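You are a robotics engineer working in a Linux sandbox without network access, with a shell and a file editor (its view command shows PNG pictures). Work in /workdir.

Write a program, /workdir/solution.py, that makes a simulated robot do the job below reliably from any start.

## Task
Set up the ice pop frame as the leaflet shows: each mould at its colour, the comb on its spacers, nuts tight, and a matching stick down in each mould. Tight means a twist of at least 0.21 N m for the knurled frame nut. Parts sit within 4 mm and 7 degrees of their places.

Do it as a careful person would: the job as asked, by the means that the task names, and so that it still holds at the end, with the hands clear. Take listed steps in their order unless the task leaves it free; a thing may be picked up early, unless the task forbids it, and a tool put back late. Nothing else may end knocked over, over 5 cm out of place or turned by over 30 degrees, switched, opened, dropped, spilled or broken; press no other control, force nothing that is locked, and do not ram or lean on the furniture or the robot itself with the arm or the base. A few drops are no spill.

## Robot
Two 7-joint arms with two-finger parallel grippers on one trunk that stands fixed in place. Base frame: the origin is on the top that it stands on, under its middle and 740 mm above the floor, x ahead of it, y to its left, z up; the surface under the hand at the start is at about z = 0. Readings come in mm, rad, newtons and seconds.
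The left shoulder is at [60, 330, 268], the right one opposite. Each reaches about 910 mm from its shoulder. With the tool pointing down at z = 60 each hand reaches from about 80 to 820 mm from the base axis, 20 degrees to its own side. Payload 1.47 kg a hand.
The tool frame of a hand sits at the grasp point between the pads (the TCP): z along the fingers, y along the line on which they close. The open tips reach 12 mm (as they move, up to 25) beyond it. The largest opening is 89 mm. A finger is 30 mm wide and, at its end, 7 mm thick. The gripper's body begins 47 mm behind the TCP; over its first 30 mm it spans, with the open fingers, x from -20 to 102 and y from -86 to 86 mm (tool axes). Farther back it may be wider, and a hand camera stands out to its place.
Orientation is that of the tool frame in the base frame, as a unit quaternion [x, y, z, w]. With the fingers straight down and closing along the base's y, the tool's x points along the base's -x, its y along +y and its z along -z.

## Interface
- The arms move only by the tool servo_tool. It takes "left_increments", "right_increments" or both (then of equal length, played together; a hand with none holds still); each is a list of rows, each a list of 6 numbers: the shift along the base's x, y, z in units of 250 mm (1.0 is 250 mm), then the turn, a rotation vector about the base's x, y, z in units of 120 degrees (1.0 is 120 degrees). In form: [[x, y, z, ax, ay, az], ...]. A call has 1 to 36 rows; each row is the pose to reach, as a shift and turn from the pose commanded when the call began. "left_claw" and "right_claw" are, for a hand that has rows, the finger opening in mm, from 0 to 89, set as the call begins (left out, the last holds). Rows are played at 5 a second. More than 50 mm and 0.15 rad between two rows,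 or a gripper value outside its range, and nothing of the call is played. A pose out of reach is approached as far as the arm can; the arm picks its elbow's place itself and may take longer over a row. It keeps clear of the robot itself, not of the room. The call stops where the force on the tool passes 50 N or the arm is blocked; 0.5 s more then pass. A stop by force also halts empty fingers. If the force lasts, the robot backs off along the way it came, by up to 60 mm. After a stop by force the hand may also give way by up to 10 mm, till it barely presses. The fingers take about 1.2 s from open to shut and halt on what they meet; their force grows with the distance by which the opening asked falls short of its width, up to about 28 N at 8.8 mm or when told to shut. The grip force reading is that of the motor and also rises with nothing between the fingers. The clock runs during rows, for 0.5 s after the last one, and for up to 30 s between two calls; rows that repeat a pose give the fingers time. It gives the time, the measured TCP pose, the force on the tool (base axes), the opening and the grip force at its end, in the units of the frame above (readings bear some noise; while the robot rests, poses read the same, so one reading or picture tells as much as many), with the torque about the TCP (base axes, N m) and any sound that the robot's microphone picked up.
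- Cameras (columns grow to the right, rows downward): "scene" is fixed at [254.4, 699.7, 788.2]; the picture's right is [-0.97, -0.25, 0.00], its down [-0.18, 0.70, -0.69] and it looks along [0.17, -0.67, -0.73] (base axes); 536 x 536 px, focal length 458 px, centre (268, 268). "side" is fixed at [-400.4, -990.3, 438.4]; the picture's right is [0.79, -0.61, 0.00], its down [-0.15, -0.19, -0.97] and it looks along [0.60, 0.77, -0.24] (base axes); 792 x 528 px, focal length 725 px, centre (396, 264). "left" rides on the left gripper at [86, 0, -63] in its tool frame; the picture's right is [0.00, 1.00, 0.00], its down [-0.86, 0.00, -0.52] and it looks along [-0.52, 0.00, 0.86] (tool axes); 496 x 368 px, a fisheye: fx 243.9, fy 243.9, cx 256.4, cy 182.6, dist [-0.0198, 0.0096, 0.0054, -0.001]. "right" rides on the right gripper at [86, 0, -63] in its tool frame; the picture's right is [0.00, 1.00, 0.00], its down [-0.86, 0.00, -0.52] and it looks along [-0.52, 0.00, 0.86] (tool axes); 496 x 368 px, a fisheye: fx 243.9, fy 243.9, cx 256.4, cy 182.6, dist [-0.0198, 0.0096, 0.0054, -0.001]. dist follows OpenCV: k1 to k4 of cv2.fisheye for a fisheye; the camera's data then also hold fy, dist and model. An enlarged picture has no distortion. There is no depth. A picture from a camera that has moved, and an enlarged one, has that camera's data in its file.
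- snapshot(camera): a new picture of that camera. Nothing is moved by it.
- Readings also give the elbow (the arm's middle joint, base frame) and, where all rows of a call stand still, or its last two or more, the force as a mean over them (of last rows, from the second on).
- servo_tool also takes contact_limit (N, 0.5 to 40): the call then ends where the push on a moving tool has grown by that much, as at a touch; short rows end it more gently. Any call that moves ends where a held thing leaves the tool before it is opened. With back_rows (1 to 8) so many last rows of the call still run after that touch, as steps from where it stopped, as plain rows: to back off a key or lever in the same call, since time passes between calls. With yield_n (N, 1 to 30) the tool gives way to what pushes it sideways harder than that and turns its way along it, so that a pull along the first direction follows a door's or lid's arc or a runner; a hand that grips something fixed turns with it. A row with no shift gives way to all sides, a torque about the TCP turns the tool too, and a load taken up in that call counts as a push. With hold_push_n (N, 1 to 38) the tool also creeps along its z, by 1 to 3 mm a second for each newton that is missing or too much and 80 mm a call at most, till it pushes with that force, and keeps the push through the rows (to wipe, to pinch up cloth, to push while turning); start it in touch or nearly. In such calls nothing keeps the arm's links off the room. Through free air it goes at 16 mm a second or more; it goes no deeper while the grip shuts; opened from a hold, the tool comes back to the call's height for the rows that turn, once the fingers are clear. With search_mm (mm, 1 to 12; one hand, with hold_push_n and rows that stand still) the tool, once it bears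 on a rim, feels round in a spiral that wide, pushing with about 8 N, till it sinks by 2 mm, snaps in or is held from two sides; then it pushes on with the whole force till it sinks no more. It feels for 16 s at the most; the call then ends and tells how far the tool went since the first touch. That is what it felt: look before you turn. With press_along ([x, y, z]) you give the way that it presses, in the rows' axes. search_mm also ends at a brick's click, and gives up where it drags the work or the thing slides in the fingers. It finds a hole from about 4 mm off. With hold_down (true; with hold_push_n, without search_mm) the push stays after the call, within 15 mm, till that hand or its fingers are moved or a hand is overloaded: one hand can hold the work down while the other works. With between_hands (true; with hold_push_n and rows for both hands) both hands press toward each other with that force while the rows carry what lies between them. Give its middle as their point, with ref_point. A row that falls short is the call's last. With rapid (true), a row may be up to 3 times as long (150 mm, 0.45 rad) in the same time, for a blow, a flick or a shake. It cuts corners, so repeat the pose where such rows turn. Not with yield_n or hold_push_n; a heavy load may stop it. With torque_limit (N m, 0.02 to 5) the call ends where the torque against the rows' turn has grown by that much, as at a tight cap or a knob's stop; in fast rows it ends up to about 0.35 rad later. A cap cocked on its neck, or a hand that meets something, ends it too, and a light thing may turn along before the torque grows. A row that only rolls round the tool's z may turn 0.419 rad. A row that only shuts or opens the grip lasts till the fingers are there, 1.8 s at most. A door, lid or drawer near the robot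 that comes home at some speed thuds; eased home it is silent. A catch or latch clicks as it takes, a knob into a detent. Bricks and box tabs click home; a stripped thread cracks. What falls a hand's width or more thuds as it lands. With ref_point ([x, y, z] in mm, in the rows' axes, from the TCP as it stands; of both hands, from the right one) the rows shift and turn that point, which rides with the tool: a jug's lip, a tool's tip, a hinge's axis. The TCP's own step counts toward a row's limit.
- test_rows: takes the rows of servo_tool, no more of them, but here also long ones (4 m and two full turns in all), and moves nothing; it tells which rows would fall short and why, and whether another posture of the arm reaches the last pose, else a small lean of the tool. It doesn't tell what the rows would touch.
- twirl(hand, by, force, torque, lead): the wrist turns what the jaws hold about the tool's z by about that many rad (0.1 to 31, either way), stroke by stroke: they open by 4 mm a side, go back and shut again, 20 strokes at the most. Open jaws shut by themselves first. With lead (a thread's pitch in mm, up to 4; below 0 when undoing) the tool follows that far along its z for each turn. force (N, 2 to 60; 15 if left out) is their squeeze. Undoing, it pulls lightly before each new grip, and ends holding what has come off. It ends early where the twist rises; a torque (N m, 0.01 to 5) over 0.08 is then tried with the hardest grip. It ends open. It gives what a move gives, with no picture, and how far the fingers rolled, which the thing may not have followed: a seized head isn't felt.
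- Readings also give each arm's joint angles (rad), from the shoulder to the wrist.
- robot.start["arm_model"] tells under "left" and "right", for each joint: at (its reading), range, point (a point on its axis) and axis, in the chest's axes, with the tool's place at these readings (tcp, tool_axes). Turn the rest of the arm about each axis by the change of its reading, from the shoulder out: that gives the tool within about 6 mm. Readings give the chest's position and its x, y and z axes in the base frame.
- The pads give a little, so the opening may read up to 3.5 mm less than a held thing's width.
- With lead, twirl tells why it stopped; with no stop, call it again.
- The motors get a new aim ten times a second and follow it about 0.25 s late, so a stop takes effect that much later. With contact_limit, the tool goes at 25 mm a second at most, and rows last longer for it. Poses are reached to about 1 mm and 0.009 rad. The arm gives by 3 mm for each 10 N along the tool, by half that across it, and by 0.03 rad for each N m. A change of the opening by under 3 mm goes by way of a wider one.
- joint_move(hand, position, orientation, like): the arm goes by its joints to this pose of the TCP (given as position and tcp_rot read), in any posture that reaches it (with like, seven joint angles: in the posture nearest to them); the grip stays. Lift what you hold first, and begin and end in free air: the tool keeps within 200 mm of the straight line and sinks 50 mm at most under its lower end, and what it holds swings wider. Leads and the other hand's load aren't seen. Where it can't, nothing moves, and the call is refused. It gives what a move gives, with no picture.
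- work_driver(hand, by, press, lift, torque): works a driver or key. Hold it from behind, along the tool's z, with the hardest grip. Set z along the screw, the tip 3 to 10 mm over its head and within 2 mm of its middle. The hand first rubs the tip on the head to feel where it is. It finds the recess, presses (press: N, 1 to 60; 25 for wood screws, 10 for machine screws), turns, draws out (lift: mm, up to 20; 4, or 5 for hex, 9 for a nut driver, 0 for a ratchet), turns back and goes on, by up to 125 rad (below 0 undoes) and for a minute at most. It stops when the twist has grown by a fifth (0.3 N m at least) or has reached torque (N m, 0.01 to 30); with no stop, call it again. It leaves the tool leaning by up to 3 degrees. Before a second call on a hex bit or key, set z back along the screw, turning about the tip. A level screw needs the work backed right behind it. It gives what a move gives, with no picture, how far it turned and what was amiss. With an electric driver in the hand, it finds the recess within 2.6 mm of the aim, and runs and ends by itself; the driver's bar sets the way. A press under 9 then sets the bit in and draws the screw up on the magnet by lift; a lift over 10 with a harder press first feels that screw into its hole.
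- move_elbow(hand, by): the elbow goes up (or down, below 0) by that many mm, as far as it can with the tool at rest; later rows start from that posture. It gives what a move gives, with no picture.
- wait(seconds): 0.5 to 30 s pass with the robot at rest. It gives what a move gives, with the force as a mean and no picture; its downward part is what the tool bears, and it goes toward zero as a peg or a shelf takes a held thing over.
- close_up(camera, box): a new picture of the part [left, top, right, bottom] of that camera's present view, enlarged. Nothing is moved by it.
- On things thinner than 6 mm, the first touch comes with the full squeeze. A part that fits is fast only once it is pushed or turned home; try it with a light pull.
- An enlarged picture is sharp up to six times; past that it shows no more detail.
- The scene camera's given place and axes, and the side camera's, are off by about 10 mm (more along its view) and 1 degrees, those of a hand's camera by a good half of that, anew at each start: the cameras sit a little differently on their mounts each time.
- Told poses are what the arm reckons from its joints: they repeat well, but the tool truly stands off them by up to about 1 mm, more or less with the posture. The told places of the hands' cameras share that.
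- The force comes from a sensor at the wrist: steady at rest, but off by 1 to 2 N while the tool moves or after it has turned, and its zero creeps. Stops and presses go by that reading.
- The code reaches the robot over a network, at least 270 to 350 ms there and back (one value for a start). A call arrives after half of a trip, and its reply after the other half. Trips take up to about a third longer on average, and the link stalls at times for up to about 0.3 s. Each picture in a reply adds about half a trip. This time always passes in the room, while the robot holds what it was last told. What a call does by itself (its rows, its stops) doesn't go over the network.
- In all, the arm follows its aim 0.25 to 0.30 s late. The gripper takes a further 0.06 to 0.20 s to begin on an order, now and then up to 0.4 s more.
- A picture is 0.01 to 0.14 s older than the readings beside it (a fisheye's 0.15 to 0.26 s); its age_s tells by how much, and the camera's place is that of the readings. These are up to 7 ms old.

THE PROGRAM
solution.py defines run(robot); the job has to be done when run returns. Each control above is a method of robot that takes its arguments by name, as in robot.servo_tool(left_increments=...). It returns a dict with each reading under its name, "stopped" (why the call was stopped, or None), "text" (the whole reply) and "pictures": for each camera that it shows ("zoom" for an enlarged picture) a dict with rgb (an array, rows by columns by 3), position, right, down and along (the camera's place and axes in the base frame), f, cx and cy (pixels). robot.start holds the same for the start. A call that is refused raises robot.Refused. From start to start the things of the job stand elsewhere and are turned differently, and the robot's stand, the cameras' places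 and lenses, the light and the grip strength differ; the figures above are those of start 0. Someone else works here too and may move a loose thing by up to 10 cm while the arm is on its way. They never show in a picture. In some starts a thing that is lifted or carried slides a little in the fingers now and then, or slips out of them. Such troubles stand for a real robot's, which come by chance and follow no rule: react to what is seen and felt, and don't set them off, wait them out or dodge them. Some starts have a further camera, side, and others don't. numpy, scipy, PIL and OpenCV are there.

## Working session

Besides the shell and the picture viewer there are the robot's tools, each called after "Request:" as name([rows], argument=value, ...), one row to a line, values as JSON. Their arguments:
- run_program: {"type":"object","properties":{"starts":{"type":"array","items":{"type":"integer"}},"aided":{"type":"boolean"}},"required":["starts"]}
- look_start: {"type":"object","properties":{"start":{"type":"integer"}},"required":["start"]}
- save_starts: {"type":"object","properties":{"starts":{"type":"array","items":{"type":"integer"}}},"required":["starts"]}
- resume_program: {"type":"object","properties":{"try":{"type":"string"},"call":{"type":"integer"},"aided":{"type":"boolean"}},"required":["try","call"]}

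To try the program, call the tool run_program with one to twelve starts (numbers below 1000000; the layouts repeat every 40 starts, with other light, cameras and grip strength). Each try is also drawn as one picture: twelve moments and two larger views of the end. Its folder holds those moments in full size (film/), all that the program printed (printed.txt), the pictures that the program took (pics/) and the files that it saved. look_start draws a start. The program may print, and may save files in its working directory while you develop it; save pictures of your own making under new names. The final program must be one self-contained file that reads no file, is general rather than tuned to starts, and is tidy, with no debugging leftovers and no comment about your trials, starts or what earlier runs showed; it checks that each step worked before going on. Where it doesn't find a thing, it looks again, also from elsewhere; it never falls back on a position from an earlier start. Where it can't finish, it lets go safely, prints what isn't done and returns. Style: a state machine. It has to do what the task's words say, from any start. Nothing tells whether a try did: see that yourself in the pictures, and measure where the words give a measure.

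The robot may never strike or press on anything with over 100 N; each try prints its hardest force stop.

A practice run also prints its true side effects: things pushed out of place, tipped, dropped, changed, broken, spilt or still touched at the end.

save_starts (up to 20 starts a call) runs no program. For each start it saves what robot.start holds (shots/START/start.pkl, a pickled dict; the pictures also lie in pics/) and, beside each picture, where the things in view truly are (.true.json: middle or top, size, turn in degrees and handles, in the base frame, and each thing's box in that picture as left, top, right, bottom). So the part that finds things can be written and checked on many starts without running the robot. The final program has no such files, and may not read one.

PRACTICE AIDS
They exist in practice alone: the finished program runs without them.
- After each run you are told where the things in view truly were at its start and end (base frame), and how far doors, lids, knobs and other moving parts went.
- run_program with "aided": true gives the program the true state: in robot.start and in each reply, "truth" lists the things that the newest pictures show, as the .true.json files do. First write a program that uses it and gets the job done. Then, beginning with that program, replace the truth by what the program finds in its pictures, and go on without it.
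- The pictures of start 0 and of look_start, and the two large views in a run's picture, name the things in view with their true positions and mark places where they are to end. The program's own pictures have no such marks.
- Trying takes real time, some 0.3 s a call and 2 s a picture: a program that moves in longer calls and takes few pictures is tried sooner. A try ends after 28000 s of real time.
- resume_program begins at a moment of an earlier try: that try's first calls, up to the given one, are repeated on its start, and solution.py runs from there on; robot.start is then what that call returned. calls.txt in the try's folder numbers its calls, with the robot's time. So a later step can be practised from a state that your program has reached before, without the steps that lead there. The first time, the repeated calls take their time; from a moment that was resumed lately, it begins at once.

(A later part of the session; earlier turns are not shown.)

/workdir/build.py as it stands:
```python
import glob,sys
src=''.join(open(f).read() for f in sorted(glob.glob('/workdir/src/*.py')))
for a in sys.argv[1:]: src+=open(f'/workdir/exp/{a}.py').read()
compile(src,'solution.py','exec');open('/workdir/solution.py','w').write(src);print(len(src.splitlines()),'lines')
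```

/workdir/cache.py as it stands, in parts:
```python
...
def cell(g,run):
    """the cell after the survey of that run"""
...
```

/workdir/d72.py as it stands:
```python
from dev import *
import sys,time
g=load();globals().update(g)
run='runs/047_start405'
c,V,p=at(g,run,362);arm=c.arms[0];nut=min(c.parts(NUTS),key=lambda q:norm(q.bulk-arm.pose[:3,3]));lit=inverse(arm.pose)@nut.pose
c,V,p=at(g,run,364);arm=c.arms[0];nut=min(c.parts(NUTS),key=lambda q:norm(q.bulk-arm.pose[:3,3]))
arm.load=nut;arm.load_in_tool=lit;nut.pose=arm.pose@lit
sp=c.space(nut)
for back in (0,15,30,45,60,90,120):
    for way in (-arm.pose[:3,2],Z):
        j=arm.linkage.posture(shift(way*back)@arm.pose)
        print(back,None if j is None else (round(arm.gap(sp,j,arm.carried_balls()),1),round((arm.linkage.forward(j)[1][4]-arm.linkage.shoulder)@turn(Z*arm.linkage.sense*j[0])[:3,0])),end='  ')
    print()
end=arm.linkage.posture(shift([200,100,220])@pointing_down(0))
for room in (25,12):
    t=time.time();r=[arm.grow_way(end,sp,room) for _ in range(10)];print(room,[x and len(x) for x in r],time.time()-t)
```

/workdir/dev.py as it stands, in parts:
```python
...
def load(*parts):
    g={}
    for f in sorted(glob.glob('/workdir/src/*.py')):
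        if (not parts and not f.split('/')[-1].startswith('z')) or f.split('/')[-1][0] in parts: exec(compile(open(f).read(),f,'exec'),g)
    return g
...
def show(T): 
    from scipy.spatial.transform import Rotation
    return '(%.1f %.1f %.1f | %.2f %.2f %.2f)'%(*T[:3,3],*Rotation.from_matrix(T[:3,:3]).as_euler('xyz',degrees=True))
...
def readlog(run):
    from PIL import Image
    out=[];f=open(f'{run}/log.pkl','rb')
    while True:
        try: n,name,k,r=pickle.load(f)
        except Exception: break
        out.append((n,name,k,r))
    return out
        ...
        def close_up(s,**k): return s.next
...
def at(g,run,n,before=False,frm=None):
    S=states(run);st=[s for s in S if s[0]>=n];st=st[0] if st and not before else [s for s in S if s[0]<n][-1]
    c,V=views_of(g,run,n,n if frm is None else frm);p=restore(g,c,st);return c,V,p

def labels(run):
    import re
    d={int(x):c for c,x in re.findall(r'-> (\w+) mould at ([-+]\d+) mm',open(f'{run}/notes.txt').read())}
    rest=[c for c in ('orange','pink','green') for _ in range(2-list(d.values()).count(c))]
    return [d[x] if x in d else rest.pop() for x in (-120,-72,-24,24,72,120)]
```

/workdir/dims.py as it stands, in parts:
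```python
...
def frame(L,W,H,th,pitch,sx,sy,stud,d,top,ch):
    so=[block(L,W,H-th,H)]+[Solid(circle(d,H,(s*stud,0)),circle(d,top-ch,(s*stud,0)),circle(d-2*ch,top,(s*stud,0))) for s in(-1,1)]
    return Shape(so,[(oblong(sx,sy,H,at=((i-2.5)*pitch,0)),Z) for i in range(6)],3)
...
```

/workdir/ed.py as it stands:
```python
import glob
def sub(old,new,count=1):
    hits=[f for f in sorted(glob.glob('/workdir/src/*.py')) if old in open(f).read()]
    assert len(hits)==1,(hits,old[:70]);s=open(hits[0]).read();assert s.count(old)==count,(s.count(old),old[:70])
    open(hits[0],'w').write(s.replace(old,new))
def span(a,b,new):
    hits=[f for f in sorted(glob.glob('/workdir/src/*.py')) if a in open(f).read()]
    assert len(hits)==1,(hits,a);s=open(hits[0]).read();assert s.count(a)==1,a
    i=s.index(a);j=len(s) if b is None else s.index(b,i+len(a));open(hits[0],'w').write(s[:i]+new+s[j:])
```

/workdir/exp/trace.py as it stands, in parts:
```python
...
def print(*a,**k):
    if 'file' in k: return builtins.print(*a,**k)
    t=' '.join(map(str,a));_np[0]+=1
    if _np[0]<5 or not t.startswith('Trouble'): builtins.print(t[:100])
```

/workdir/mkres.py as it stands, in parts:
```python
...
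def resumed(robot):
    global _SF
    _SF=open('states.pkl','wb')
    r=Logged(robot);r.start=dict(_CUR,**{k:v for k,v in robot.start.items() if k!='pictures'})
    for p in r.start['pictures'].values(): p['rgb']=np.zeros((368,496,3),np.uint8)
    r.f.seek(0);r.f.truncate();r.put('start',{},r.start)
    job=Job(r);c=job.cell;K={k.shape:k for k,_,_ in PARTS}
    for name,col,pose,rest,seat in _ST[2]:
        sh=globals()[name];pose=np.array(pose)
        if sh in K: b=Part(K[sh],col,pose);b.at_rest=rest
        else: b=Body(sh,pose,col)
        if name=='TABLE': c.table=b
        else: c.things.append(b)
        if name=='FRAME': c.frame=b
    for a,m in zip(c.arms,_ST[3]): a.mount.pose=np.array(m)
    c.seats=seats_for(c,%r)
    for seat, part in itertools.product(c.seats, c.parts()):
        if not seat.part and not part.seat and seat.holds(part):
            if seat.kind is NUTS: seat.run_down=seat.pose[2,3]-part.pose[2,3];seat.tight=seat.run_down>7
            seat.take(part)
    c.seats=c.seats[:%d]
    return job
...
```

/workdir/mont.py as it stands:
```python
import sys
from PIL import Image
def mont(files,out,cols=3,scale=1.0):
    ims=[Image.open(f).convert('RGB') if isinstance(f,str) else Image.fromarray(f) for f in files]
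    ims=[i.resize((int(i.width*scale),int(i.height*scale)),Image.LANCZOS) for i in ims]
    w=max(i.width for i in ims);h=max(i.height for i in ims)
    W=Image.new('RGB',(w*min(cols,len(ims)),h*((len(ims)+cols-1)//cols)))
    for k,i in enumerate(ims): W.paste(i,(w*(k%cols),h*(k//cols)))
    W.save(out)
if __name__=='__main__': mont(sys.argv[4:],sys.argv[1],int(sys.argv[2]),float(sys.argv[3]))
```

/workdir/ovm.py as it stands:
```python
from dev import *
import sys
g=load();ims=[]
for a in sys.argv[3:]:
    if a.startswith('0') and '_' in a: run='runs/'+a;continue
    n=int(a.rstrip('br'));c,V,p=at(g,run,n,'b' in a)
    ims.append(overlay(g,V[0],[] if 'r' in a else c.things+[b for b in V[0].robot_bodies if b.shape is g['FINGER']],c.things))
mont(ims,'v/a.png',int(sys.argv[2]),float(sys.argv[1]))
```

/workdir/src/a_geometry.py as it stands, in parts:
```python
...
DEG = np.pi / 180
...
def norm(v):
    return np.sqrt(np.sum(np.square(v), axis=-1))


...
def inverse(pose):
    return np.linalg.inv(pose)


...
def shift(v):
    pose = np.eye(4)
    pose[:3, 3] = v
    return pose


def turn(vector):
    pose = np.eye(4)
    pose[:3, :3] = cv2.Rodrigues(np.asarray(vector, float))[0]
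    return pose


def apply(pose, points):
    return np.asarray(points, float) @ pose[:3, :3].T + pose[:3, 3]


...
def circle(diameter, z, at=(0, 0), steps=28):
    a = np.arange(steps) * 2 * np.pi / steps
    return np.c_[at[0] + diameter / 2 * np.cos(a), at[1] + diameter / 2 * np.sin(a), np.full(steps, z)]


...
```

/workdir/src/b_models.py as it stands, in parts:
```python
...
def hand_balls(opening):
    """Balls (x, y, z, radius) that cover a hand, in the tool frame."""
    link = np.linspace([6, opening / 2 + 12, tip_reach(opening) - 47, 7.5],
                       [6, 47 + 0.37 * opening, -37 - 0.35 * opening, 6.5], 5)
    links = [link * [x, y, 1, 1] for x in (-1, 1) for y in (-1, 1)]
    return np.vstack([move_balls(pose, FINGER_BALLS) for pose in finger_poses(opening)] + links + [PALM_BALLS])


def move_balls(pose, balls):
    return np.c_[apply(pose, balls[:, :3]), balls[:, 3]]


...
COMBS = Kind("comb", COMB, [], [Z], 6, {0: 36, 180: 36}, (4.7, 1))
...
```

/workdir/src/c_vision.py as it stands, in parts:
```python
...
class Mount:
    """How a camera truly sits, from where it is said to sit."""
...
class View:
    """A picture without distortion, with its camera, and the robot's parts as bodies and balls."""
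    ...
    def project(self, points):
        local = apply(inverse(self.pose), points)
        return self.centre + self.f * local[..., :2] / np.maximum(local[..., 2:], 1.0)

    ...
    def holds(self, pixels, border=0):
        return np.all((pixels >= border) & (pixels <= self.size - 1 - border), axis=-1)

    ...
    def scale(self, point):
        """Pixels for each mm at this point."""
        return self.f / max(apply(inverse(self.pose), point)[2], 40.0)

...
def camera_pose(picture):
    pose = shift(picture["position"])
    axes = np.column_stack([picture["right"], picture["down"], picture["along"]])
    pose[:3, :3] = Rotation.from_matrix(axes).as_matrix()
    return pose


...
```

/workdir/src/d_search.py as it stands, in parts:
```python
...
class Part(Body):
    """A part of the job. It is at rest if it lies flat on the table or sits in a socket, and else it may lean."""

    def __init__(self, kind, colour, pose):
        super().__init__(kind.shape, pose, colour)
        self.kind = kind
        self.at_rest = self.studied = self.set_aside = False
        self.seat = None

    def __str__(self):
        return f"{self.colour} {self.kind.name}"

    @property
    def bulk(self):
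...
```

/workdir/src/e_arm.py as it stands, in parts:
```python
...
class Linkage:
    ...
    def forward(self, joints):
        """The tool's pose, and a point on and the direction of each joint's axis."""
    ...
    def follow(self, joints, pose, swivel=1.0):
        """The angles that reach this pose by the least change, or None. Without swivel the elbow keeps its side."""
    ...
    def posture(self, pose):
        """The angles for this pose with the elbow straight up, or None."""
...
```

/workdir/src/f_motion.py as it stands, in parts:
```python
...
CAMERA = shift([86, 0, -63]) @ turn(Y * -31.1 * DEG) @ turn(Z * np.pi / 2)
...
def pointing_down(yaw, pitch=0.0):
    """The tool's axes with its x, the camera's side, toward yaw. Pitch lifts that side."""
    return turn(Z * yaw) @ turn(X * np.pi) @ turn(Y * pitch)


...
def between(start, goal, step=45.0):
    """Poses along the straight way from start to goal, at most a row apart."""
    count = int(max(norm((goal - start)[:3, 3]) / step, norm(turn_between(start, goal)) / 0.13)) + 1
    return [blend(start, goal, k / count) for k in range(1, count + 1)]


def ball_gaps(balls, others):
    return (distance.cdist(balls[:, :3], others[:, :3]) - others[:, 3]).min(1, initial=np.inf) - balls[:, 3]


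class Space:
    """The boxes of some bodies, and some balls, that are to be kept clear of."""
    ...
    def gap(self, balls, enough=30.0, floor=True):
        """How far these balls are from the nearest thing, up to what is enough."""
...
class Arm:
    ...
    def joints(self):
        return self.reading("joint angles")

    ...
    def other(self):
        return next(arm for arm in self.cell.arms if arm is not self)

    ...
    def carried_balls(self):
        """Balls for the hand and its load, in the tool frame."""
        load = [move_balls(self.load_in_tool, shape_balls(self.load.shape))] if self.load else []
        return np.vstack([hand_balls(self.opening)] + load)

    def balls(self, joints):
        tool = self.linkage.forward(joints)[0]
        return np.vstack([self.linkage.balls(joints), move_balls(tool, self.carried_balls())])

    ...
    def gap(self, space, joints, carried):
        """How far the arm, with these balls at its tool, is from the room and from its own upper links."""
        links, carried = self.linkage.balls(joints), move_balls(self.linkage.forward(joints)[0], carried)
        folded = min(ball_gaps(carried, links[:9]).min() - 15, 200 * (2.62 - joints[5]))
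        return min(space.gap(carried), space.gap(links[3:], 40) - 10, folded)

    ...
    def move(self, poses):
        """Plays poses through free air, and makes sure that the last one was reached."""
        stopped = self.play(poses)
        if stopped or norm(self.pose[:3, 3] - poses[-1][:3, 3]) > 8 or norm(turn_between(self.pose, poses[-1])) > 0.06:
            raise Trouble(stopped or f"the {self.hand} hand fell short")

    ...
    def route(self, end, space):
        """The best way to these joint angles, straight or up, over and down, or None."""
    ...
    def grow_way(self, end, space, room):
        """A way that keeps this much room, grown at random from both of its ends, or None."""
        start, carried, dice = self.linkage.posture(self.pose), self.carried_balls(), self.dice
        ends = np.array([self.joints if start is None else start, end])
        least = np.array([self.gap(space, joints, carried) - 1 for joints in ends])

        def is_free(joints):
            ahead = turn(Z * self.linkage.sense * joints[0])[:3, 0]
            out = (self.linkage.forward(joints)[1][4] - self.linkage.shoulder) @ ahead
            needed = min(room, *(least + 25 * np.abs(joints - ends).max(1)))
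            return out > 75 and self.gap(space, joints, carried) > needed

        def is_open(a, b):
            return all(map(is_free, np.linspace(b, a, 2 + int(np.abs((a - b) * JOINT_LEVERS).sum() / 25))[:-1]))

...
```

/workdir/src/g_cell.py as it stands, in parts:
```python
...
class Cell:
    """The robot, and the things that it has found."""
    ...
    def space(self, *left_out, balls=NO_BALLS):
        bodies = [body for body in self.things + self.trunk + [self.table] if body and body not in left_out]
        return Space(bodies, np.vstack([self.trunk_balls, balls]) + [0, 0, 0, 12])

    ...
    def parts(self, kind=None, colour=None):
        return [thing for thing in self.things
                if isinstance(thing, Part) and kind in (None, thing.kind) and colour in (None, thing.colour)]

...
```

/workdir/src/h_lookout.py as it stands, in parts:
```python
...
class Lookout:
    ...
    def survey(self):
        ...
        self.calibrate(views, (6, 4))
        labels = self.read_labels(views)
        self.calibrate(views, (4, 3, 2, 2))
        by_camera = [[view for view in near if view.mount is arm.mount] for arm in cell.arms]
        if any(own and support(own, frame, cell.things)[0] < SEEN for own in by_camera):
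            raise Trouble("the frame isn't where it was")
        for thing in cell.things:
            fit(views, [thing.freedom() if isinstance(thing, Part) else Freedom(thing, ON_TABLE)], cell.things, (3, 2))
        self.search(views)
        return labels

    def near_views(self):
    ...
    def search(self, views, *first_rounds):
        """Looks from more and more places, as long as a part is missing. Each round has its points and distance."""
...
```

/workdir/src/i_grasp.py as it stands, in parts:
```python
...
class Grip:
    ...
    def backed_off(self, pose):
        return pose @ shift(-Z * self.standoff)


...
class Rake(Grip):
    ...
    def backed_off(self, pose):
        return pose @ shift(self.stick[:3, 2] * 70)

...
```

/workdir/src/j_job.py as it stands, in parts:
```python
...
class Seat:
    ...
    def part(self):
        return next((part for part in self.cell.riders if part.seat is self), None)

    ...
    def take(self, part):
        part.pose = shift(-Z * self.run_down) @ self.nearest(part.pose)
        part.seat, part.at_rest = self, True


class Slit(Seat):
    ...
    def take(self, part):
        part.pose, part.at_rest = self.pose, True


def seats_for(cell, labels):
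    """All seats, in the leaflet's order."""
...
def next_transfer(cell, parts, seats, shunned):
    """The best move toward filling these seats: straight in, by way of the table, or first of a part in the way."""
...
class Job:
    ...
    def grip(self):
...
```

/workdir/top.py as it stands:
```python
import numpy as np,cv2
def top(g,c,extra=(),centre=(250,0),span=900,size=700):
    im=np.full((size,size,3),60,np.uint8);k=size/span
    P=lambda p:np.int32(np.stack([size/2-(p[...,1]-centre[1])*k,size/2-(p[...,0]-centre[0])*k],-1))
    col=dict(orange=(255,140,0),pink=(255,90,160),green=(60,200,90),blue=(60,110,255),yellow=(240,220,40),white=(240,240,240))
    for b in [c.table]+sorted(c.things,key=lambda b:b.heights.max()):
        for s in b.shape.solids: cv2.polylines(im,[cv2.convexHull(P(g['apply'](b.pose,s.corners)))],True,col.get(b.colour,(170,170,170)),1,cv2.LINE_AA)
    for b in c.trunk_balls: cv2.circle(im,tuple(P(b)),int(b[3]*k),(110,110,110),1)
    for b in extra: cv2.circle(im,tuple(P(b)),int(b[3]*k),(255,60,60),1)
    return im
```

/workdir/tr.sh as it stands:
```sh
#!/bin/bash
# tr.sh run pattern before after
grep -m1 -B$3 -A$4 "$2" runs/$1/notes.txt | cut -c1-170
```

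```bash
cd /workdir && ./tr.sh 048_start433 "met something" 6 22; cat > d73.py <<'E'
from dev import *
import sys,time
g=load();globals().update(g)
from top import top
run='runs/048_start433'
c,V,p=at(g,run,229);arm=c.arms[1]
sp=c.space();j=arm.joints;jp=arm.linkage.posture(arm.pose)
print(show(arm.pose),'gap',round(arm.gap(sp,j,arm.carried_balls()),1),'hand',round(sp.gap(move_balls(arm.pose,hand_balls(arm.opening))),1),'links',round(sp.gap(arm.linkage.balls(j)[3:],40),1),j.round(2),None if jp is None else (jp.round(2),arm.gap(sp,jp,arm.carried_balls())))
for q in (j,jp):
  if q is not None: print('out',(arm.linkage.forward(q)[1][4]-arm.linkage.shoulder)@turn(Z*arm.linkage.sense*q[0])[:3,0])
print(show(c.arms[0].pose), show(c.table.pose))
for e in readlog(run):
    if isinstance(e[3],dict) and 'right_joint angles' in e[3] and e[0]>185 and e[1] in('servo_tool','joint_move','move_elbow') and ('right_increments' in e[2] or e[2].get('hand')=='right'): print(e[0],e[1],np.round(e[3]['right_position']),np.round(e[3]['right_joint angles'],2))
E
python3 d73.py
```

```text
192   356   lower [-0.0 0.0 0.2|-0.1 -0.1 0.1] [-0.3 -0.1  2.7] [0.04 0.02 0.  ]
195   359     frame True [0.0 -0.2 -0.3|0.0 -0.0 0.0] 0.96 331
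195   359     refit white spacer [-0.3 0.1 0.0|-0.0 -0.0 -0.0] 0.93
195   359 == white spacer (96.5 199.7 0.0|0.0 -0.0 -125.2) left w20/34 p-20 r0 cost 6.3 -> white spacer at +170 mm cpu 0.6
199   367     refit white spacer [0.4 -0.1 0.0|0.0 -0.0 -0.0] 0.98
200   371 stopped servo_tool stopped in row 4 (left hand): the force on the tool changed by as much as was asked; the commanded pose now lies on the row's line, as far al
200   371 TROUBLE grip the fingers met something on the way to the white spacer
211   388     frame True [-0.3 1.1 0.5|-0.0 -0.0 -0.0] 0.93 1031
211   388   recover cpu 1.2
211   388 == white spacer (95.8 200.1 0.0|-0.0 -0.0 5.0) right w20/34 p-10 r0 cost 6.9 -> white spacer at +170 mm cpu 0.5
212   392     detour None cpu 0.2
212   392 TROUBLE travel no free way for the right arm
212   392 == white spacer (95.8 200.1 0.0|-0.0 -0.0 5.0) left w20/34 p-20 r0 cost 12.4 -> white spacer at +170 mm cpu 1.5
216   397     refit white spacer [0.9 -0.6 0.0|0.0 -0.0 0.0] 0.96
218   403   grip 18.8 [-0.1  0.1  0.2]
225   409     load [0.2 0.2 0.2|0.0 -0.3 -0.0] 0.86 236
225   409     frame True [0.5 -0.7 0.4|0.0 0.0 -0.0] 0.88 728
226   416   lower [-0.1 0.4 -0.2|-0.0 0.2 -0.2] [0.1 0.  0. ] [0.   0.02 0.01]
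229   419     frame True [-0.2 -0.1 -0.2|-0.0 -0.0 0.1] 0.94 392
229   419     refit white spacer [0.4 -0.1 0.0|0.0 0.0 0.0] 0.96
229   419 == blue comb (201.3 195.3 0.0|0.0 -0.0 -133.3) right w40/40 p16 r0 cost 31.2 -> (217.3 263.5 0.0|0.0 -0.0 -133.3) cpu 1.5
229   419     detour None cpu 0.2
229   419 TROUBLE travel no free way for the right arm
229   419 == blue comb (201.3 195.3 0.0|0.0 -0.0 -133.3) right w40/40 p16 r0 cost 37.8 -> (160.4 205.0 0.0|0.0 -0.0 -133.3) cpu 1.5
229   419     detour None cpu 0.2
229   419 TROUBLE travel no free way for the right arm
229   419 == blue comb (201.3 195.3 0.0|0.0 -0.0 -133.3) right w40/40 p-12 r0 cost 37.4 -> (217.3 263.5 0.0|0.0 -0.0 -133.3) cpu 1.4
229   419     detour None cpu 0.2
229   419 TROUBLE travel no free way for the right arm
(13.3 -354.5 388.1 | 179.83 -27.94 150.42) gap 14.7 hand 30.0 links 24.7 [-1.01 -1.19  0.04  2.34 -0.26  2.41  2.5 ] (array([-0.85, -1.18,  0.  ,  2.33, -0.24,  2.44,  2.66]), np.float64(30.0))
out 29.535254635249267
out 29.438077710345205
(173.6 7.1 154.3 | 179.79 19.62 -93.57) (323.0 171.0 0.0 | 0.00 0.00 -46.00)
212 servo_tool [  13. -354.  388.] [-1.01 -1.19  0.04  2.34 -0.26  2.41  2.5 ]
```

```bash
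cd /workdir && python3 - <<'E'
from ed import *
span("""        least = np.array([self.gap(space, joints, carried) - 1 for joints in ends])
""","        def is_open(a, b):",'''
        def margins(joints):
            """The arm's gap to the room, and how far its wrist is ahead of the shoulder's axis."""
            ahead = turn(Z * self.linkage.sense * joints[0])[:3, 0]
            wrist = self.linkage.forward(joints)[1][4]
            return np.array([self.gap(space, joints, carried), (wrist - self.linkage.shoulder) @ ahead])

        at_ends = np.array([margins(joints) - 1 for joints in ends])

        def is_free(joints):
            near_ends = at_ends + np.abs(joints - ends).max(1, keepdims=True) * [25, 40]
            return np.all(margins(joints) > np.minimum([room, 75], near_ends.min(0)))

''')
E
cat >> d73.py <<'E'
c.seats=seats_for(c,labels(run))
for q in c.parts(): q.seat=None
for s in c.seats:
    for q in c.parts():
        if not s.part and not q.seat and s.holds(q): s.take(q)
plan=next_transfer(c,c.parts(COMBS),[s for s in c.seats if s.kind is COMBS],[])
end=plan.arm.linkage.posture(plan.grip.backed_off(plan.pick));print(plan.arm.hand,end.round(2),arm.route(end,sp))
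for room in (25,12):
    t=time.time();r=[arm.grow_way(end,sp,room) for _ in range(6)];print(room,[x and len(x) for x in r],time.time()-t)
E
python3 d73.py | tail -3; python3 d72.py | tail -2; for r in 044 047 048; do cat runs/${r}_*/notes.txt | grep TROUBLE | sed 's/^ *[0-9]* *[0-9]* //; s/left\|right/X/' ; done | sort | uniq -c | sort -rn
```

```text
right [ 1.36  0.69  0.    1.51 -0.27  1.1   2.26] None
25 [92, 78, 84, 92, 90, 82] 1.9084982872009277
12 [98, 82, 82, 76, 80, 128] 1.6775574684143066
25 [None, 94, None, 100, 82, 90, 96, 84, 100, 112] 5.7395830154418945
12 [96, 108, 86, 104, 102, 86, 106, 94, 92, 88] 7.296577215194702
    387 TROUBLE travel no free way for the X arm
     16 TROUBLE travel the X hand would fall short
     10 TROUBLE choose the yellow nut can't be gripped as it seems to lie
      8 TROUBLE carry no free way for the X arm
      8 TROUBLE approach the yellow nut isn't where it was
      6 TROUBLE travel the X arm can't make way
      4 TROUBLE carry the X hand would fall short
      4 TROUBLE approach the white spacer isn't where it was
      2 TROUBLE travel the yellow nut slipped out of the fingers
      2 TROUBLE travel the green mould slipped out of the fingers
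      2 TROUBLE redirect no camera can get a view of it
      2 TROUBLE lift the yellow nut slipped out of the fingers
      2 TROUBLE carry the yellow nut slipped out of the fingers
      2 TROUBLE carry the green mould slipped out of the fingers
      1 TROUBLE travel the white spacer slipped out of the fingers
      1 TROUBLE travel the orange mould slipped out of the fingers
      1 TROUBLE travel the blue comb slipped out of the fingers
      1 TROUBLE lower the orange mould slipped out of the fingers
      1 TROUBLE lift the orange mould slipped out of the fingers
      1 TROUBLE grip the fingers met something on the way to the yellow nut
      1 TROUBLE grip the fingers met something on the way to the white spacer
      1 TROUBLE carry the white spacer slipped out of the fingers
      1 TROUBLE carry the orange mould slipped out of the fingers
      1 TROUBLE carry the blue comb slipped out of the fingers
```

```bash
cd /workdir && python3 lg.py runs/048_start433 200 201 | cut -c1-420; grep -l "carry the .* hand would fall" runs/04[478]_*/notes.txt; ./tr.sh 048_start402 "carry the right hand would" 6 14;  ./tr.sh 048_start427 "lift the yellow nut slipped" 3 45 | grep -v "frame True\|cpu [0-9.]*$\|detour" 
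```

```text
200 370.9 servo_tool left {'contact_limit': 5} rows 4 err [ 1.3 -3.1  8.7] [-0.1 -0.   0.1] pos [100.2, 191.5, 37.5] F [0.0, 0.2, -0.2] M [-0.01, 0.0, 0.01] g 33.9 0.0 stopped in row 4 (left hand): the force on the tool changed 
201 373.2 wait right {'seconds': 1.5}  pos [13.3, -354.5, 388.2] F [0.5, -0.8, -1.3] M [0.16, 0.16, -0.03] g 88.8 0.1 
runs/044_start345/notes.txt
runs/044_start351/notes.txt
runs/044_start358/notes.txt
runs/048_start402/notes.txt
109   205     frame True [-0.7 0.1 -0.3|-0.0 -0.0 -0.0] 0.98 267
109   205     refit pink mould [0.6 0.0 0.0|-0.0 0.0 -0.1] 1.02
109   205 == pink mould (278.3 307.8 9.5|0.0 84.7 -172.4) right w56/70 p-100 r0 cost 11.6 -> (474.0 -103.7 9.5|0.0 84.7 -90.0) cpu 2.2
119   228     refit pink mould [0.5 -0.3 -0.0|-0.0 0.0 -0.0] 0.84
121   234   grip 56.0 [-0.1  0.   0.4]
127   242 TROUBLE travel the right hand would fall short
127   242 TROUBLE carry the right hand would fall short
128   244   recover cpu 0.0
138   256     load [-1.1 -0.1 1.2|-0.4 -1.8 -0.6] 0.74 549
139   261   lower [0.3 0.3 -0.8|0.1 0.2 0.2] [ 0.   0.1 -0.3] [-0.01  0.01  0.  ]
142   264     refit pink mould [0.3 -0.7 -0.0|0.0 0.0 -0.4] 0.88
142   264 == pink mould (130.5 132.9 9.5|0.0 84.7 149.6) right w56/70 p-70 r0 cost 34.6 -> (94.0 154.5 0.0|0.0 0.0 120.0) cpu 0.3
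146   268     refit pink mould [-0.3 -0.1 -0.0|0.0 0.0 -0.0] 0.86
148   274   grip 56.0 [0.  0.  0.2]
157   286     load [-1.1 -0.8 -1.0|0.2 -0.2 -0.4] 0.81 479
158   290   lower [-0.3 0.7 0.2|0.2 0.1 0.0] [0.  0.  0.4] [-0.03  0.   -0.01]
161   293     refit pink mould [-0.6 0.9 -0.0|-0.0 0.0 0.2] 0.88
161   293 == pink mould (93.4 155.4 -0.0|0.0 -0.0 120.2) right w56/70 p0 r0 cost 3.5 -> pink mould at +120 mm cpu 0.1
165   299     refit pink mould [0.4 -1.0 0.0|0.0 0.0 -0.0] 0.98
167   304   grip 56.0 [0.  0.  0.3]
174   311     load [-1.4 -0.6 0.9|0.3 -0.8 0.0] 0.88 598
319   737     refit yellow nut [-0.3 -0.3 0.0|0.0 0.0 -0.0] 0.96
321   742   grip 26.5 [ 0.5 -0.3  2.6]
323   745 stopped servo_tool stopped in row 3 (right hand): the held thing left the tool; the commanded pose is now the measured one
324   747 TROUBLE lift the yellow nut slipped out of the fingers
340   783 TROUBLE travel the right hand would fall short
348   808     refit yellow nut [-1.4 0.4 0.0|0.0 -0.0 0.0] 0.42
348   808 TROUBLE approach the yellow nut isn't where it was
374   867     refit yellow nut [0.1 -0.4 0.0|-0.0 -0.0 0.0] 0.41
374   867 TROUBLE approach the yellow nut isn't where it was
376   874 stopped servo_tool stopped in row 2 (left hand): the force on the tool changed by as much as was asked; the commanded pose now lies on the row's line, as far al
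392   912 TROUBLE travel the right hand would fall short
398   934 TROUBLE travel the left hand would fall short
403   954     refit yellow nut [-11.0 -1.7 18.0|179.4 14.5 -0.0] 0.40
403   954 TROUBLE approach the yellow nut isn't where it was
430  1019     refit yellow nut [-4.6 -0.6 0.0|0.0 0.0 0.0] 0.46
430  1019 TROUBLE approach the yellow nut isn't where it was
446  1065 REFUSED joint_move it found no way there; nothing moved
449  1068 REFUSED joint_move it found no way there; nothing moved
452  1071 REFUSED joint_move it found no way there; nothing moved
455  1074 REFUSED joint_move it found no way there; nothing moved
458  1077 REFUSED joint_move it found no way there; nothing moved
461  1081 REFUSED joint_move it found no way there; nothing moved
464  1084 REFUSED joint_move it found no way there; nothing moved
467  1086 REFUSED joint_move it found no way there; nothing moved
470  1090 REFUSED joint_move it found no way there; nothing moved
473  1093 REFUSED joint_move it found no way there; nothing moved
476  1096 REFUSED joint_move it found no way there; nothing moved
479  1098 REFUSED joint_move it found no way there; nothing moved
482  1102 REFUSED joint_move it found no way there; nothing moved
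```

```bash
cd /workdir && awk '$1>=316 && $1<=575' runs/048_start427/notes.txt | grep "==\|grip\|lower\|load" | cut -c1-170; grep close_up runs/048_start427/calls.txt | awk '$1>324 && $1<560 {printf $1" "}'; python3 ovm.py 0.5 4 048_start427 348 374 403 430 | tail -1
```

```text
321   742   grip 26.5 [ 0.5 -0.3  2.6]
336   769 == yellow nut (144.7 -290.5 -0.0|0.0 0.0 -125.7) right w28/42 p-30 r0 cost 31.2 -> yellow nut at +170 mm cpu 5.3
340   783 == yellow nut (144.7 -290.5 -0.0|0.0 0.0 -125.7) left w28/42 p-40 r0 cost 37.1 -> yellow nut at +170 mm cpu 6.0
367   847 == yellow nut (144.4 -290.3 0.0|0.0 -0.0 -151.4) left w28/42 p50 r0 cost 51.8 -> yellow nut at +170 mm cpu 7.3
385   883 == yellow nut (144.4 -290.4 0.0|-0.0 -0.0 -85.4) right w28/42 p-30 r0 cost 52.9 -> yellow nut at +170 mm cpu 8.9
392   912 == yellow nut (144.4 -290.4 0.0|-0.0 -0.0 -85.4) left w28/35 p-20 r0 cost 59.4 -> yellow nut at +170 mm cpu 7.5
398   934 == yellow nut (144.4 -290.4 0.0|-0.0 -0.0 -85.4) left w28/42 p-40 r0 cost 70.0 -> yellow nut at +170 mm cpu 9.3
421   991 == yellow nut (144.8 -291.0 -0.0|-0.0 -0.0 11.6) right w28/35 p-30 r0 cost 61.7 -> yellow nut at +170 mm cpu 8.1
443  1048 == yellow nut (144.4 -290.6 -0.0|0.0 0.0 -139.1) left w28/42 p-40 r0 cost 71.3 -> yellow nut at +170 mm cpu 9.4
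515  1159 == orange stick (325.4 -435.0 4.0|0.0 0.0 114.9) right w12/26 p0 r0 cost 26.9 -> orange stick at +0 mm cpu 46.4
522  1200   grip 12.0 [0.1 0.1 0. ]
539  1237     load [0.5 -0.1 0.5|-0.1 -0.3 -0.1] 0.84 557
540  1241   lower [0.6 -0.0 69.3|-0.2 -0.1 0.2] [-0.1  0.2 -0.1] [-0.03 -0.01  0.  ]
542  1247   lower [0.3 -0.2 0.2|0.0 -0.1 0.0] [0.1 0.3 0.4] [0.02 0.   0.  ]
554  1262 == yellow nut (161.7 -283.8 6.9|-0.0 50.0 -57.6) right w28/42 p-40 r0 cost 37.5 -> yellow nut at +170 mm cpu 7.1
563  1283   grip 26.0 [0.3 0.3 0.3]
570  1289     load [-1.8 -0.3 0.3|0.1 3.0 -0.1] 0.80 307
571  1294   lower [-0.1 0.4 8.0|0.0 -0.0 0.2] [-0.9  0.3 -0.4] [ 0.02  0.01 -0.01]
573  1298   lower [-0.1 -0.0 1.8|-0.3 0.0 -0.1] [-3.2  0.9  0.5] [ 0.   -0.02 -0.03]
330 333 336 348 353 361 367 374 379 382 385 403 408 415 421 430 435 438 443 477 482 493 501 506 524 525 531 534 537 540 547 555 556 
```

View /workdir/v/a.png

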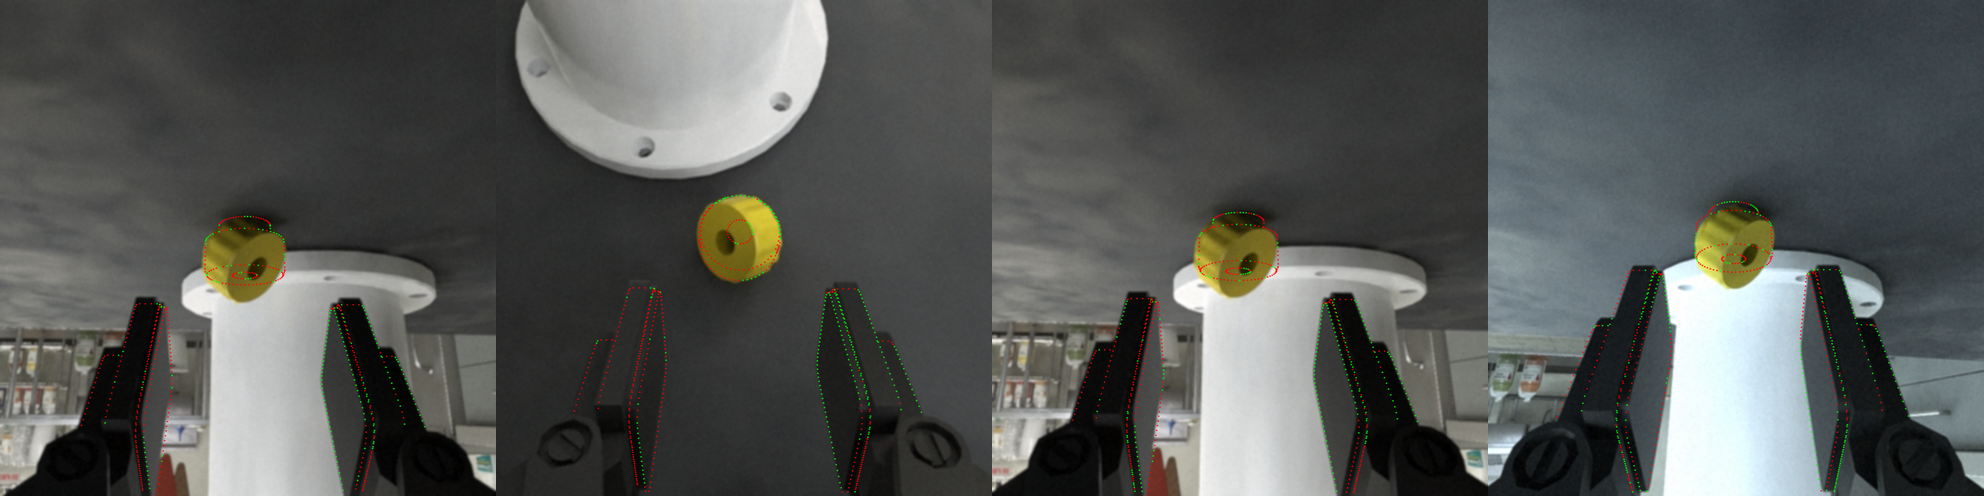

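```bash
cd /workdir && grep -n "studied" src/*.py exp/*.py dev.py mkres.py | grep -v "^exp/res" | cut -c1-150; cat > d74.py <<'E'
from dev import *
import sys,time
g=load();globals().update(g)
run,n,k=sys.argv[1],int(sys.argv[2]),int(sys.argv[3])
c,V,p=at(g,run,n);arm=c.arms[k]
e=[e for e in readlog(run) if e[0]==n][0];print(e[3]['stopped']);print(np.round(e[2][arm.hand+'_increments'],3))
print(show(arm.pose),arm.joints.round(2))
for dz in (0,9):
  pose=arm.pose@shift(Z*dz)
  hb=move_balls(pose,hand_balls(arm.opening));lb=arm.linkage.balls(arm.linkage.follow(arm.joints,pose))
  print(sorted((round(Space([b]).gap(hb,80,floor=False)),round(Space([b]).gap(lb[3:],80,floor=False)),[k for k,v in g.items() if v is b.shape][0]) for b in c.things+c.trunk)[:5], 'other',ball_gaps(np.vstack([hb,lb]),arm.other.balls(arm.other.joints)).min(),'self',ball_gaps(hb,lb[:9]).min(), ball_gaps(lb[9:],c.trunk_balls).min())
E
python3 d74.py runs/048_start433 200 0; python3 ovm.py 0.7 2 048_start433 199 216 | tail -1
```

```text
src/d_search.py:113:        self.at_rest = self.studied = self.set_aside = False
src/h_lookout.py:178:            found.studied = True
src/j_job.py:159:            if not part.at_rest and not part.studied:
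src/j_job.py:218:        part.at_rest = part.studied = False
stopped in row 4 (left hand): the force on the tool changed by as much as was asked; the commanded pose now lies on the row's line, as far along as the tool got
[[-0.002  0.01  -0.03  -0.001 -0.     0.001]
 [-0.017  0.052 -0.154 -0.001 -0.     0.001]
 [-0.019  0.057 -0.169 -0.001 -0.     0.001]
 [-0.02   0.061 -0.18  -0.001 -0.     0.001]]
(100.2 191.5 37.5 | 180.00 20.17 -70.48) [ 0.73 -0.53  0.69  3.05  0.44  0.93 -0.28]
[(6, 80, 'SPACER'), (7, 80, 'FRAME'), (32, 80, 'MOULD'), (35, 80, 'COMB'), (41, 35, 'COLUMN')] other 229.75938381184994 self 92.97126934124879 47.81498423847188
[(6, 80, 'SPACER'), (10, 80, 'FRAME'), (27, 80, 'COMB'), (36, 80, 'MOULD'), (40, 28, 'COLUMN')] other 233.6159100961927 self 93.46814331898975 43.435262577149246
```

View /workdir/v/a.png

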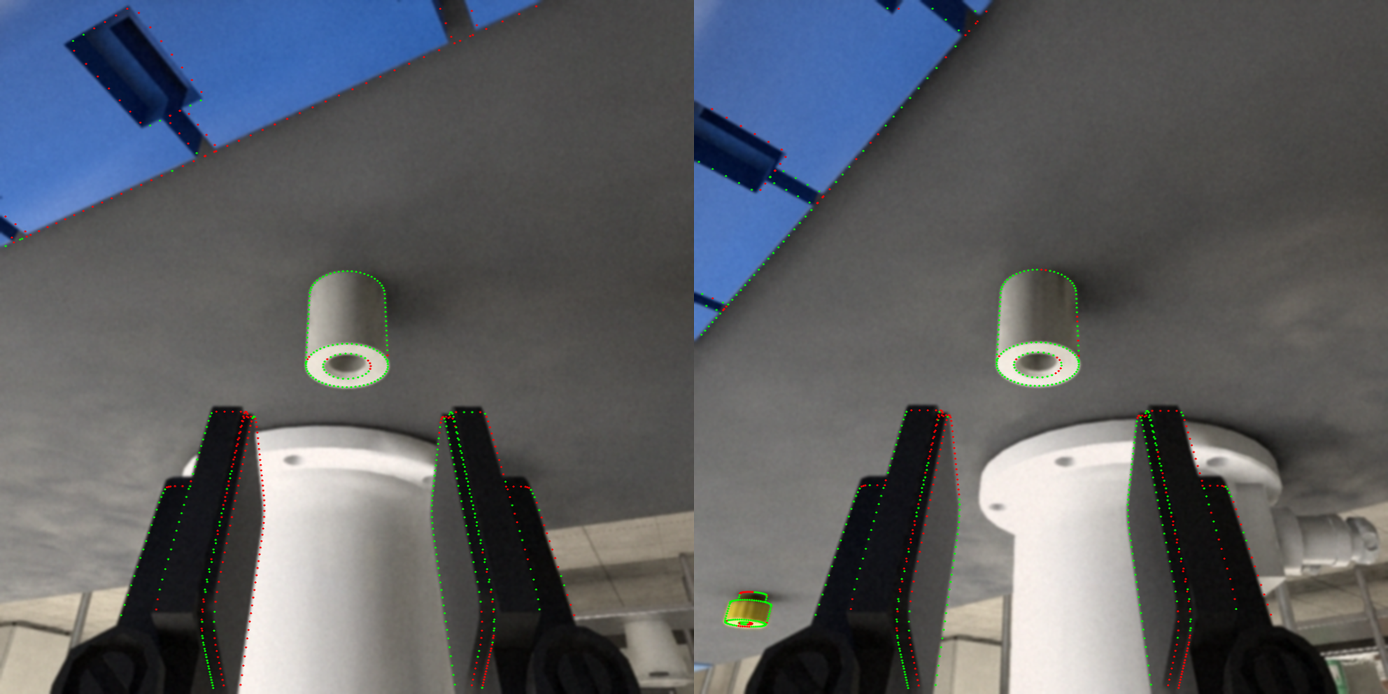

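```bash
cd /workdir && cat >> d74.py <<'E'
edge=apply(c.frame.pose,[[x,-47 if abs(x)<148 else -45,80] for x in range(-186,187,6)])
for dz in (0,5,9):
  pose=arm.pose@shift(Z*dz);l=apply(inverse(pose),edge);cam=apply(inverse(pose@CAMERA),edge)
  k=np.argmin(norm(cam));print(dz,'tool',l[k].round(),'cam',cam[max(0,k-4):k+5:2].round().tolist())
print(show(arm.mount.pose))
E
python3 d74.py runs/048_start433 200 0 | tail -4; ls runs/048_start433/pics | grep -v zoom | head; python3 - <<'E'
from PIL import Image
import glob
a=Image.open('start0/pics/000_side.png').convert('RGB');print(a.size)
E
```

```text
0 tool [101. -18. -82.] cam [[-39.0, 4.0, -16.0], [-28.0, 0.0, -20.0], [-18.0, -3.0, -25.0], [-8.0, -8.0, -30.0], [3.0, -11.0, -35.0]]
5 tool [101. -18. -87.] cam [[-39.0, 6.0, -20.0], [-28.0, 3.0, -25.0], [-18.0, -1.0, -29.0], [-8.0, -5.0, -35.0], [3.0, -8.0, -39.0]]
9 tool [101. -18. -91.] cam [[-39.0, 8.0, -24.0], [-28.0, 5.0, -28.0], [-18.0, 2.0, -32.0], [-8.0, -3.0, -38.0], [3.0, -6.0, -42.0]]
(-0.2 -3.7 4.2 | 0.31 0.37 -0.19)
000_left.json
000_left.png
000_right.json
000_right.png
000_scene.json
000_scene.png
000_side.json
000_side.png
(792, 528)
```

```bash
cd /workdir && python3 - <<'E'
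from ed import *
sub("self.at_rest = self.studied = self.set_aside = False","self.at_rest = self.is_sure = self.set_aside = False")
sub("found.studied = True","found.is_sure = True")
sub("if not part.at_rest and not part.studied:","if not part.is_sure and not part.seat:")
sub("part.at_rest = part.studied = False","part.is_sure = False")
sub('''    """A part of the job. It is at rest if it lies flat on the table or sits in a socket, and else it may lean."""
''','''    """A part of the job. It is at rest if it lies flat on the table or sits in a socket, and else it may lean.

    How it lies is sure if the first survey found it at rest, or once it has been studied from near by.
    """
''')
sub("""        self.search(views)
        return labels
""","""        for part in cell.parts():
            part.is_sure = part.at_rest
        self.search(views)
        return labels
""")
E
sed -i 's/b.at_rest=rest/b.at_rest=b.is_sure=rest/' mkres.py; grep -n "at_rest" dev.py | cut -c1-160
cat > exp/cam.py <<'E'

def run(robot):
    import pickle
    c=Cell(robot);L,R=c.arms;out=[]
    for yaw in (0,60,120):
        goal=turn(Z*yaw*DEG)@pointing_down(np.pi);goal[:3,3]=[400,-365,283]
        R.move(between(R.pose,goal))
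        for name in ('side',):
            p=robot.start['pictures'][name];l=apply(inverse(camera_pose(p)),apply(R.pose,[50,0,-70]));u=np.array([p['cx'],p['cy']])+p['f']*l[:2]/l[2]
            r=robot.close_up(camera=name,box=[int(u[0]-70),int(u[1]-70),int(u[0]+70),int(u[1]+70)])
            out.append((R.pose,dict(r['pictures']['zoom'])))
    pickle.dump(out,open('cam.pkl','wb'))
E
python3 build.py cam; ls runs/048_start433/pics/000_side.png
```

```text
71:        if sh in K: b=g['Part'](K[sh],col,pose);b.at_rest=rest;b.seat=seat or None
2476 lines
runs/048_start433/pics/000_side.png
```

```bash
cd /workdir && ls -d runs/*_start0 | tail -3
```

```text
runs/015_start0
runs/021_start0
runs/023_start0
```

Request:
resume_program(try="runs/023_start0", call=0)

```text
refused: call: 1 to 156 in that try
```

```bash
cd /workdir && sed -i 's/    c=Cell(robot);/    robot.start=dict(_S,**{k:v for k,v in robot.start.items() if k!="pictures"});robot.start["pictures"]["left"]["rgb"]=0\n    c=Cell(robot);/' exp/cam.py && python3 - <<'E'
from dev import *
s=readlog('runs/023_start0')[0][3]
def plain(x):
    if isinstance(x,(np.ndarray,np.generic)): return x.tolist()
    if isinstance(x,dict): return {k:plain(v) for k,v in x.items() if k!='rgb'}
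    if isinstance(x,(list,tuple)): return [plain(v) for v in x]
    return x
open('exp/cam.py','a').write('_S=%r\n'%plain(s));print(list(s['pictures']))
E
python3 build.py cam
```

```text
['scene', 'right', 'left', 'side']
2478 lines
```

Request:
resume_program(try="runs/023_start0", call=1)

```text
start 0: the program ran to its end; ended at 15 s after 6 calls; force stops 0; side effects: none; picture: runs/049_start0/film.png
truly, at the start (base frame, mm): ice pop frame middle [396.0, -80.0, 65.0], turned -102.0 degrees; orange pop mould middle [505.0, 233.0, 42.0], turned 9.0 degrees; pink pop mould middle [317.0, 175.0, 50.0], turned -90.0 degrees; green pop mould middle [283.0, 400.0, 13.0], turned -83.0 degrees; orange pop mould middle [317.0, 235.0, 50.0], turned -90.0 degrees; green pop mould middle [403.0, 175.0, 50.0], turned -90.0 degrees; pink pop mould middle [587.0, 281.0, 42.0], turned 158.0 degrees; orange pop stick middle [356.0, -421.0, 62.0], turned -96.0 degrees; pink pop stick middle [421.0, -380.0, 62.0], turned -96.0 degrees; green pop stick middle [416.0, -428.0, 62.0], turned -96.0 degrees; orange pop stick middle [427.0, -332.0, 62.0], turned -96.0 degrees; green pop stick middle [367.0, -326.0, 62.0], turned -96.0 degrees; pink pop stick middle [362.0, -374.0, 62.0], turned -96.0 degrees; stick comb middle [203.0, -82.0, 6.0], turned -86.0 degrees; spacer middle [230.0, 174.0, 11.0], turned -50.0 degrees; spacer middle [274.0, -171.0, 11.0], turned -34.0 degrees
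truly, at the end (base frame, mm): ice pop frame middle [396.0, -80.0, 65.0], turned -102.0 degrees; orange pop mould middle [505.0, 233.0, 42.0], turned 9.0 degrees; pink pop mould middle [317.0, 175.0, 50.0], turned -90.0 degrees; green pop mould middle [283.0, 400.0, 13.0], turned -83.0 degrees; orange pop mould middle [317.0, 235.0, 50.0], turned -90.0 degrees; green pop mould middle [403.0, 175.0, 50.0], turned -90.0 degrees; pink pop mould middle [587.0, 281.0, 42.0], turned 158.0 degrees; orange pop stick middle [356.0, -421.0, 62.0], turned -96.0 degrees; pink pop stick middle [421.0, -380.0, 62.0], turned -96.0 degrees; green pop stick middle [416.0, -428.0, 62.0], turned -96.0 degrees; orange pop stick middle [427.0, -332.0, 62.0], turned -96.0 degrees; green pop stick middle [367.0, -326.0, 62.0], turned -96.0 degrees; pink pop stick middle [362.0, -374.0, 62.0], turned -96.0 degrees; stick comb middle [203.0, -82.0, 6.0], turned -86.0 degrees; spacer middle [230.0, 174.0, 11.0], turned -50.0 degrees; spacer middle [274.0, -171.0, 11.0], turned -34.0 degrees
```

```bash
cd /workdir && python3 build.py logtail trace && cat > d75.py <<'E'
from dev import *
import pickle
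g=load();globals().update(g)
ims=[]
for pose,p in pickle.load(open('runs/049_start0/cam.pkl','rb')):
    v=View(p,Mount());im=np.ascontiguousarray(p['rgb']).copy();raw=im.copy()
    for b in move_balls(pose,hand_balls(88.0)):
        u=v.project(b[:3]);cv2.circle(im,tuple(np.int32(u)),int(b[3]*v.scale(b[:3])),(255,0,0),1)
    ims.append(np.vstack([cv2.resize(x,(600,600)) for x in (raw,im)]))
cv2.imwrite('v/a.png',np.hstack(ims)[...,::-1])
E
python3 d75.py
```

```text
2546 lines
```

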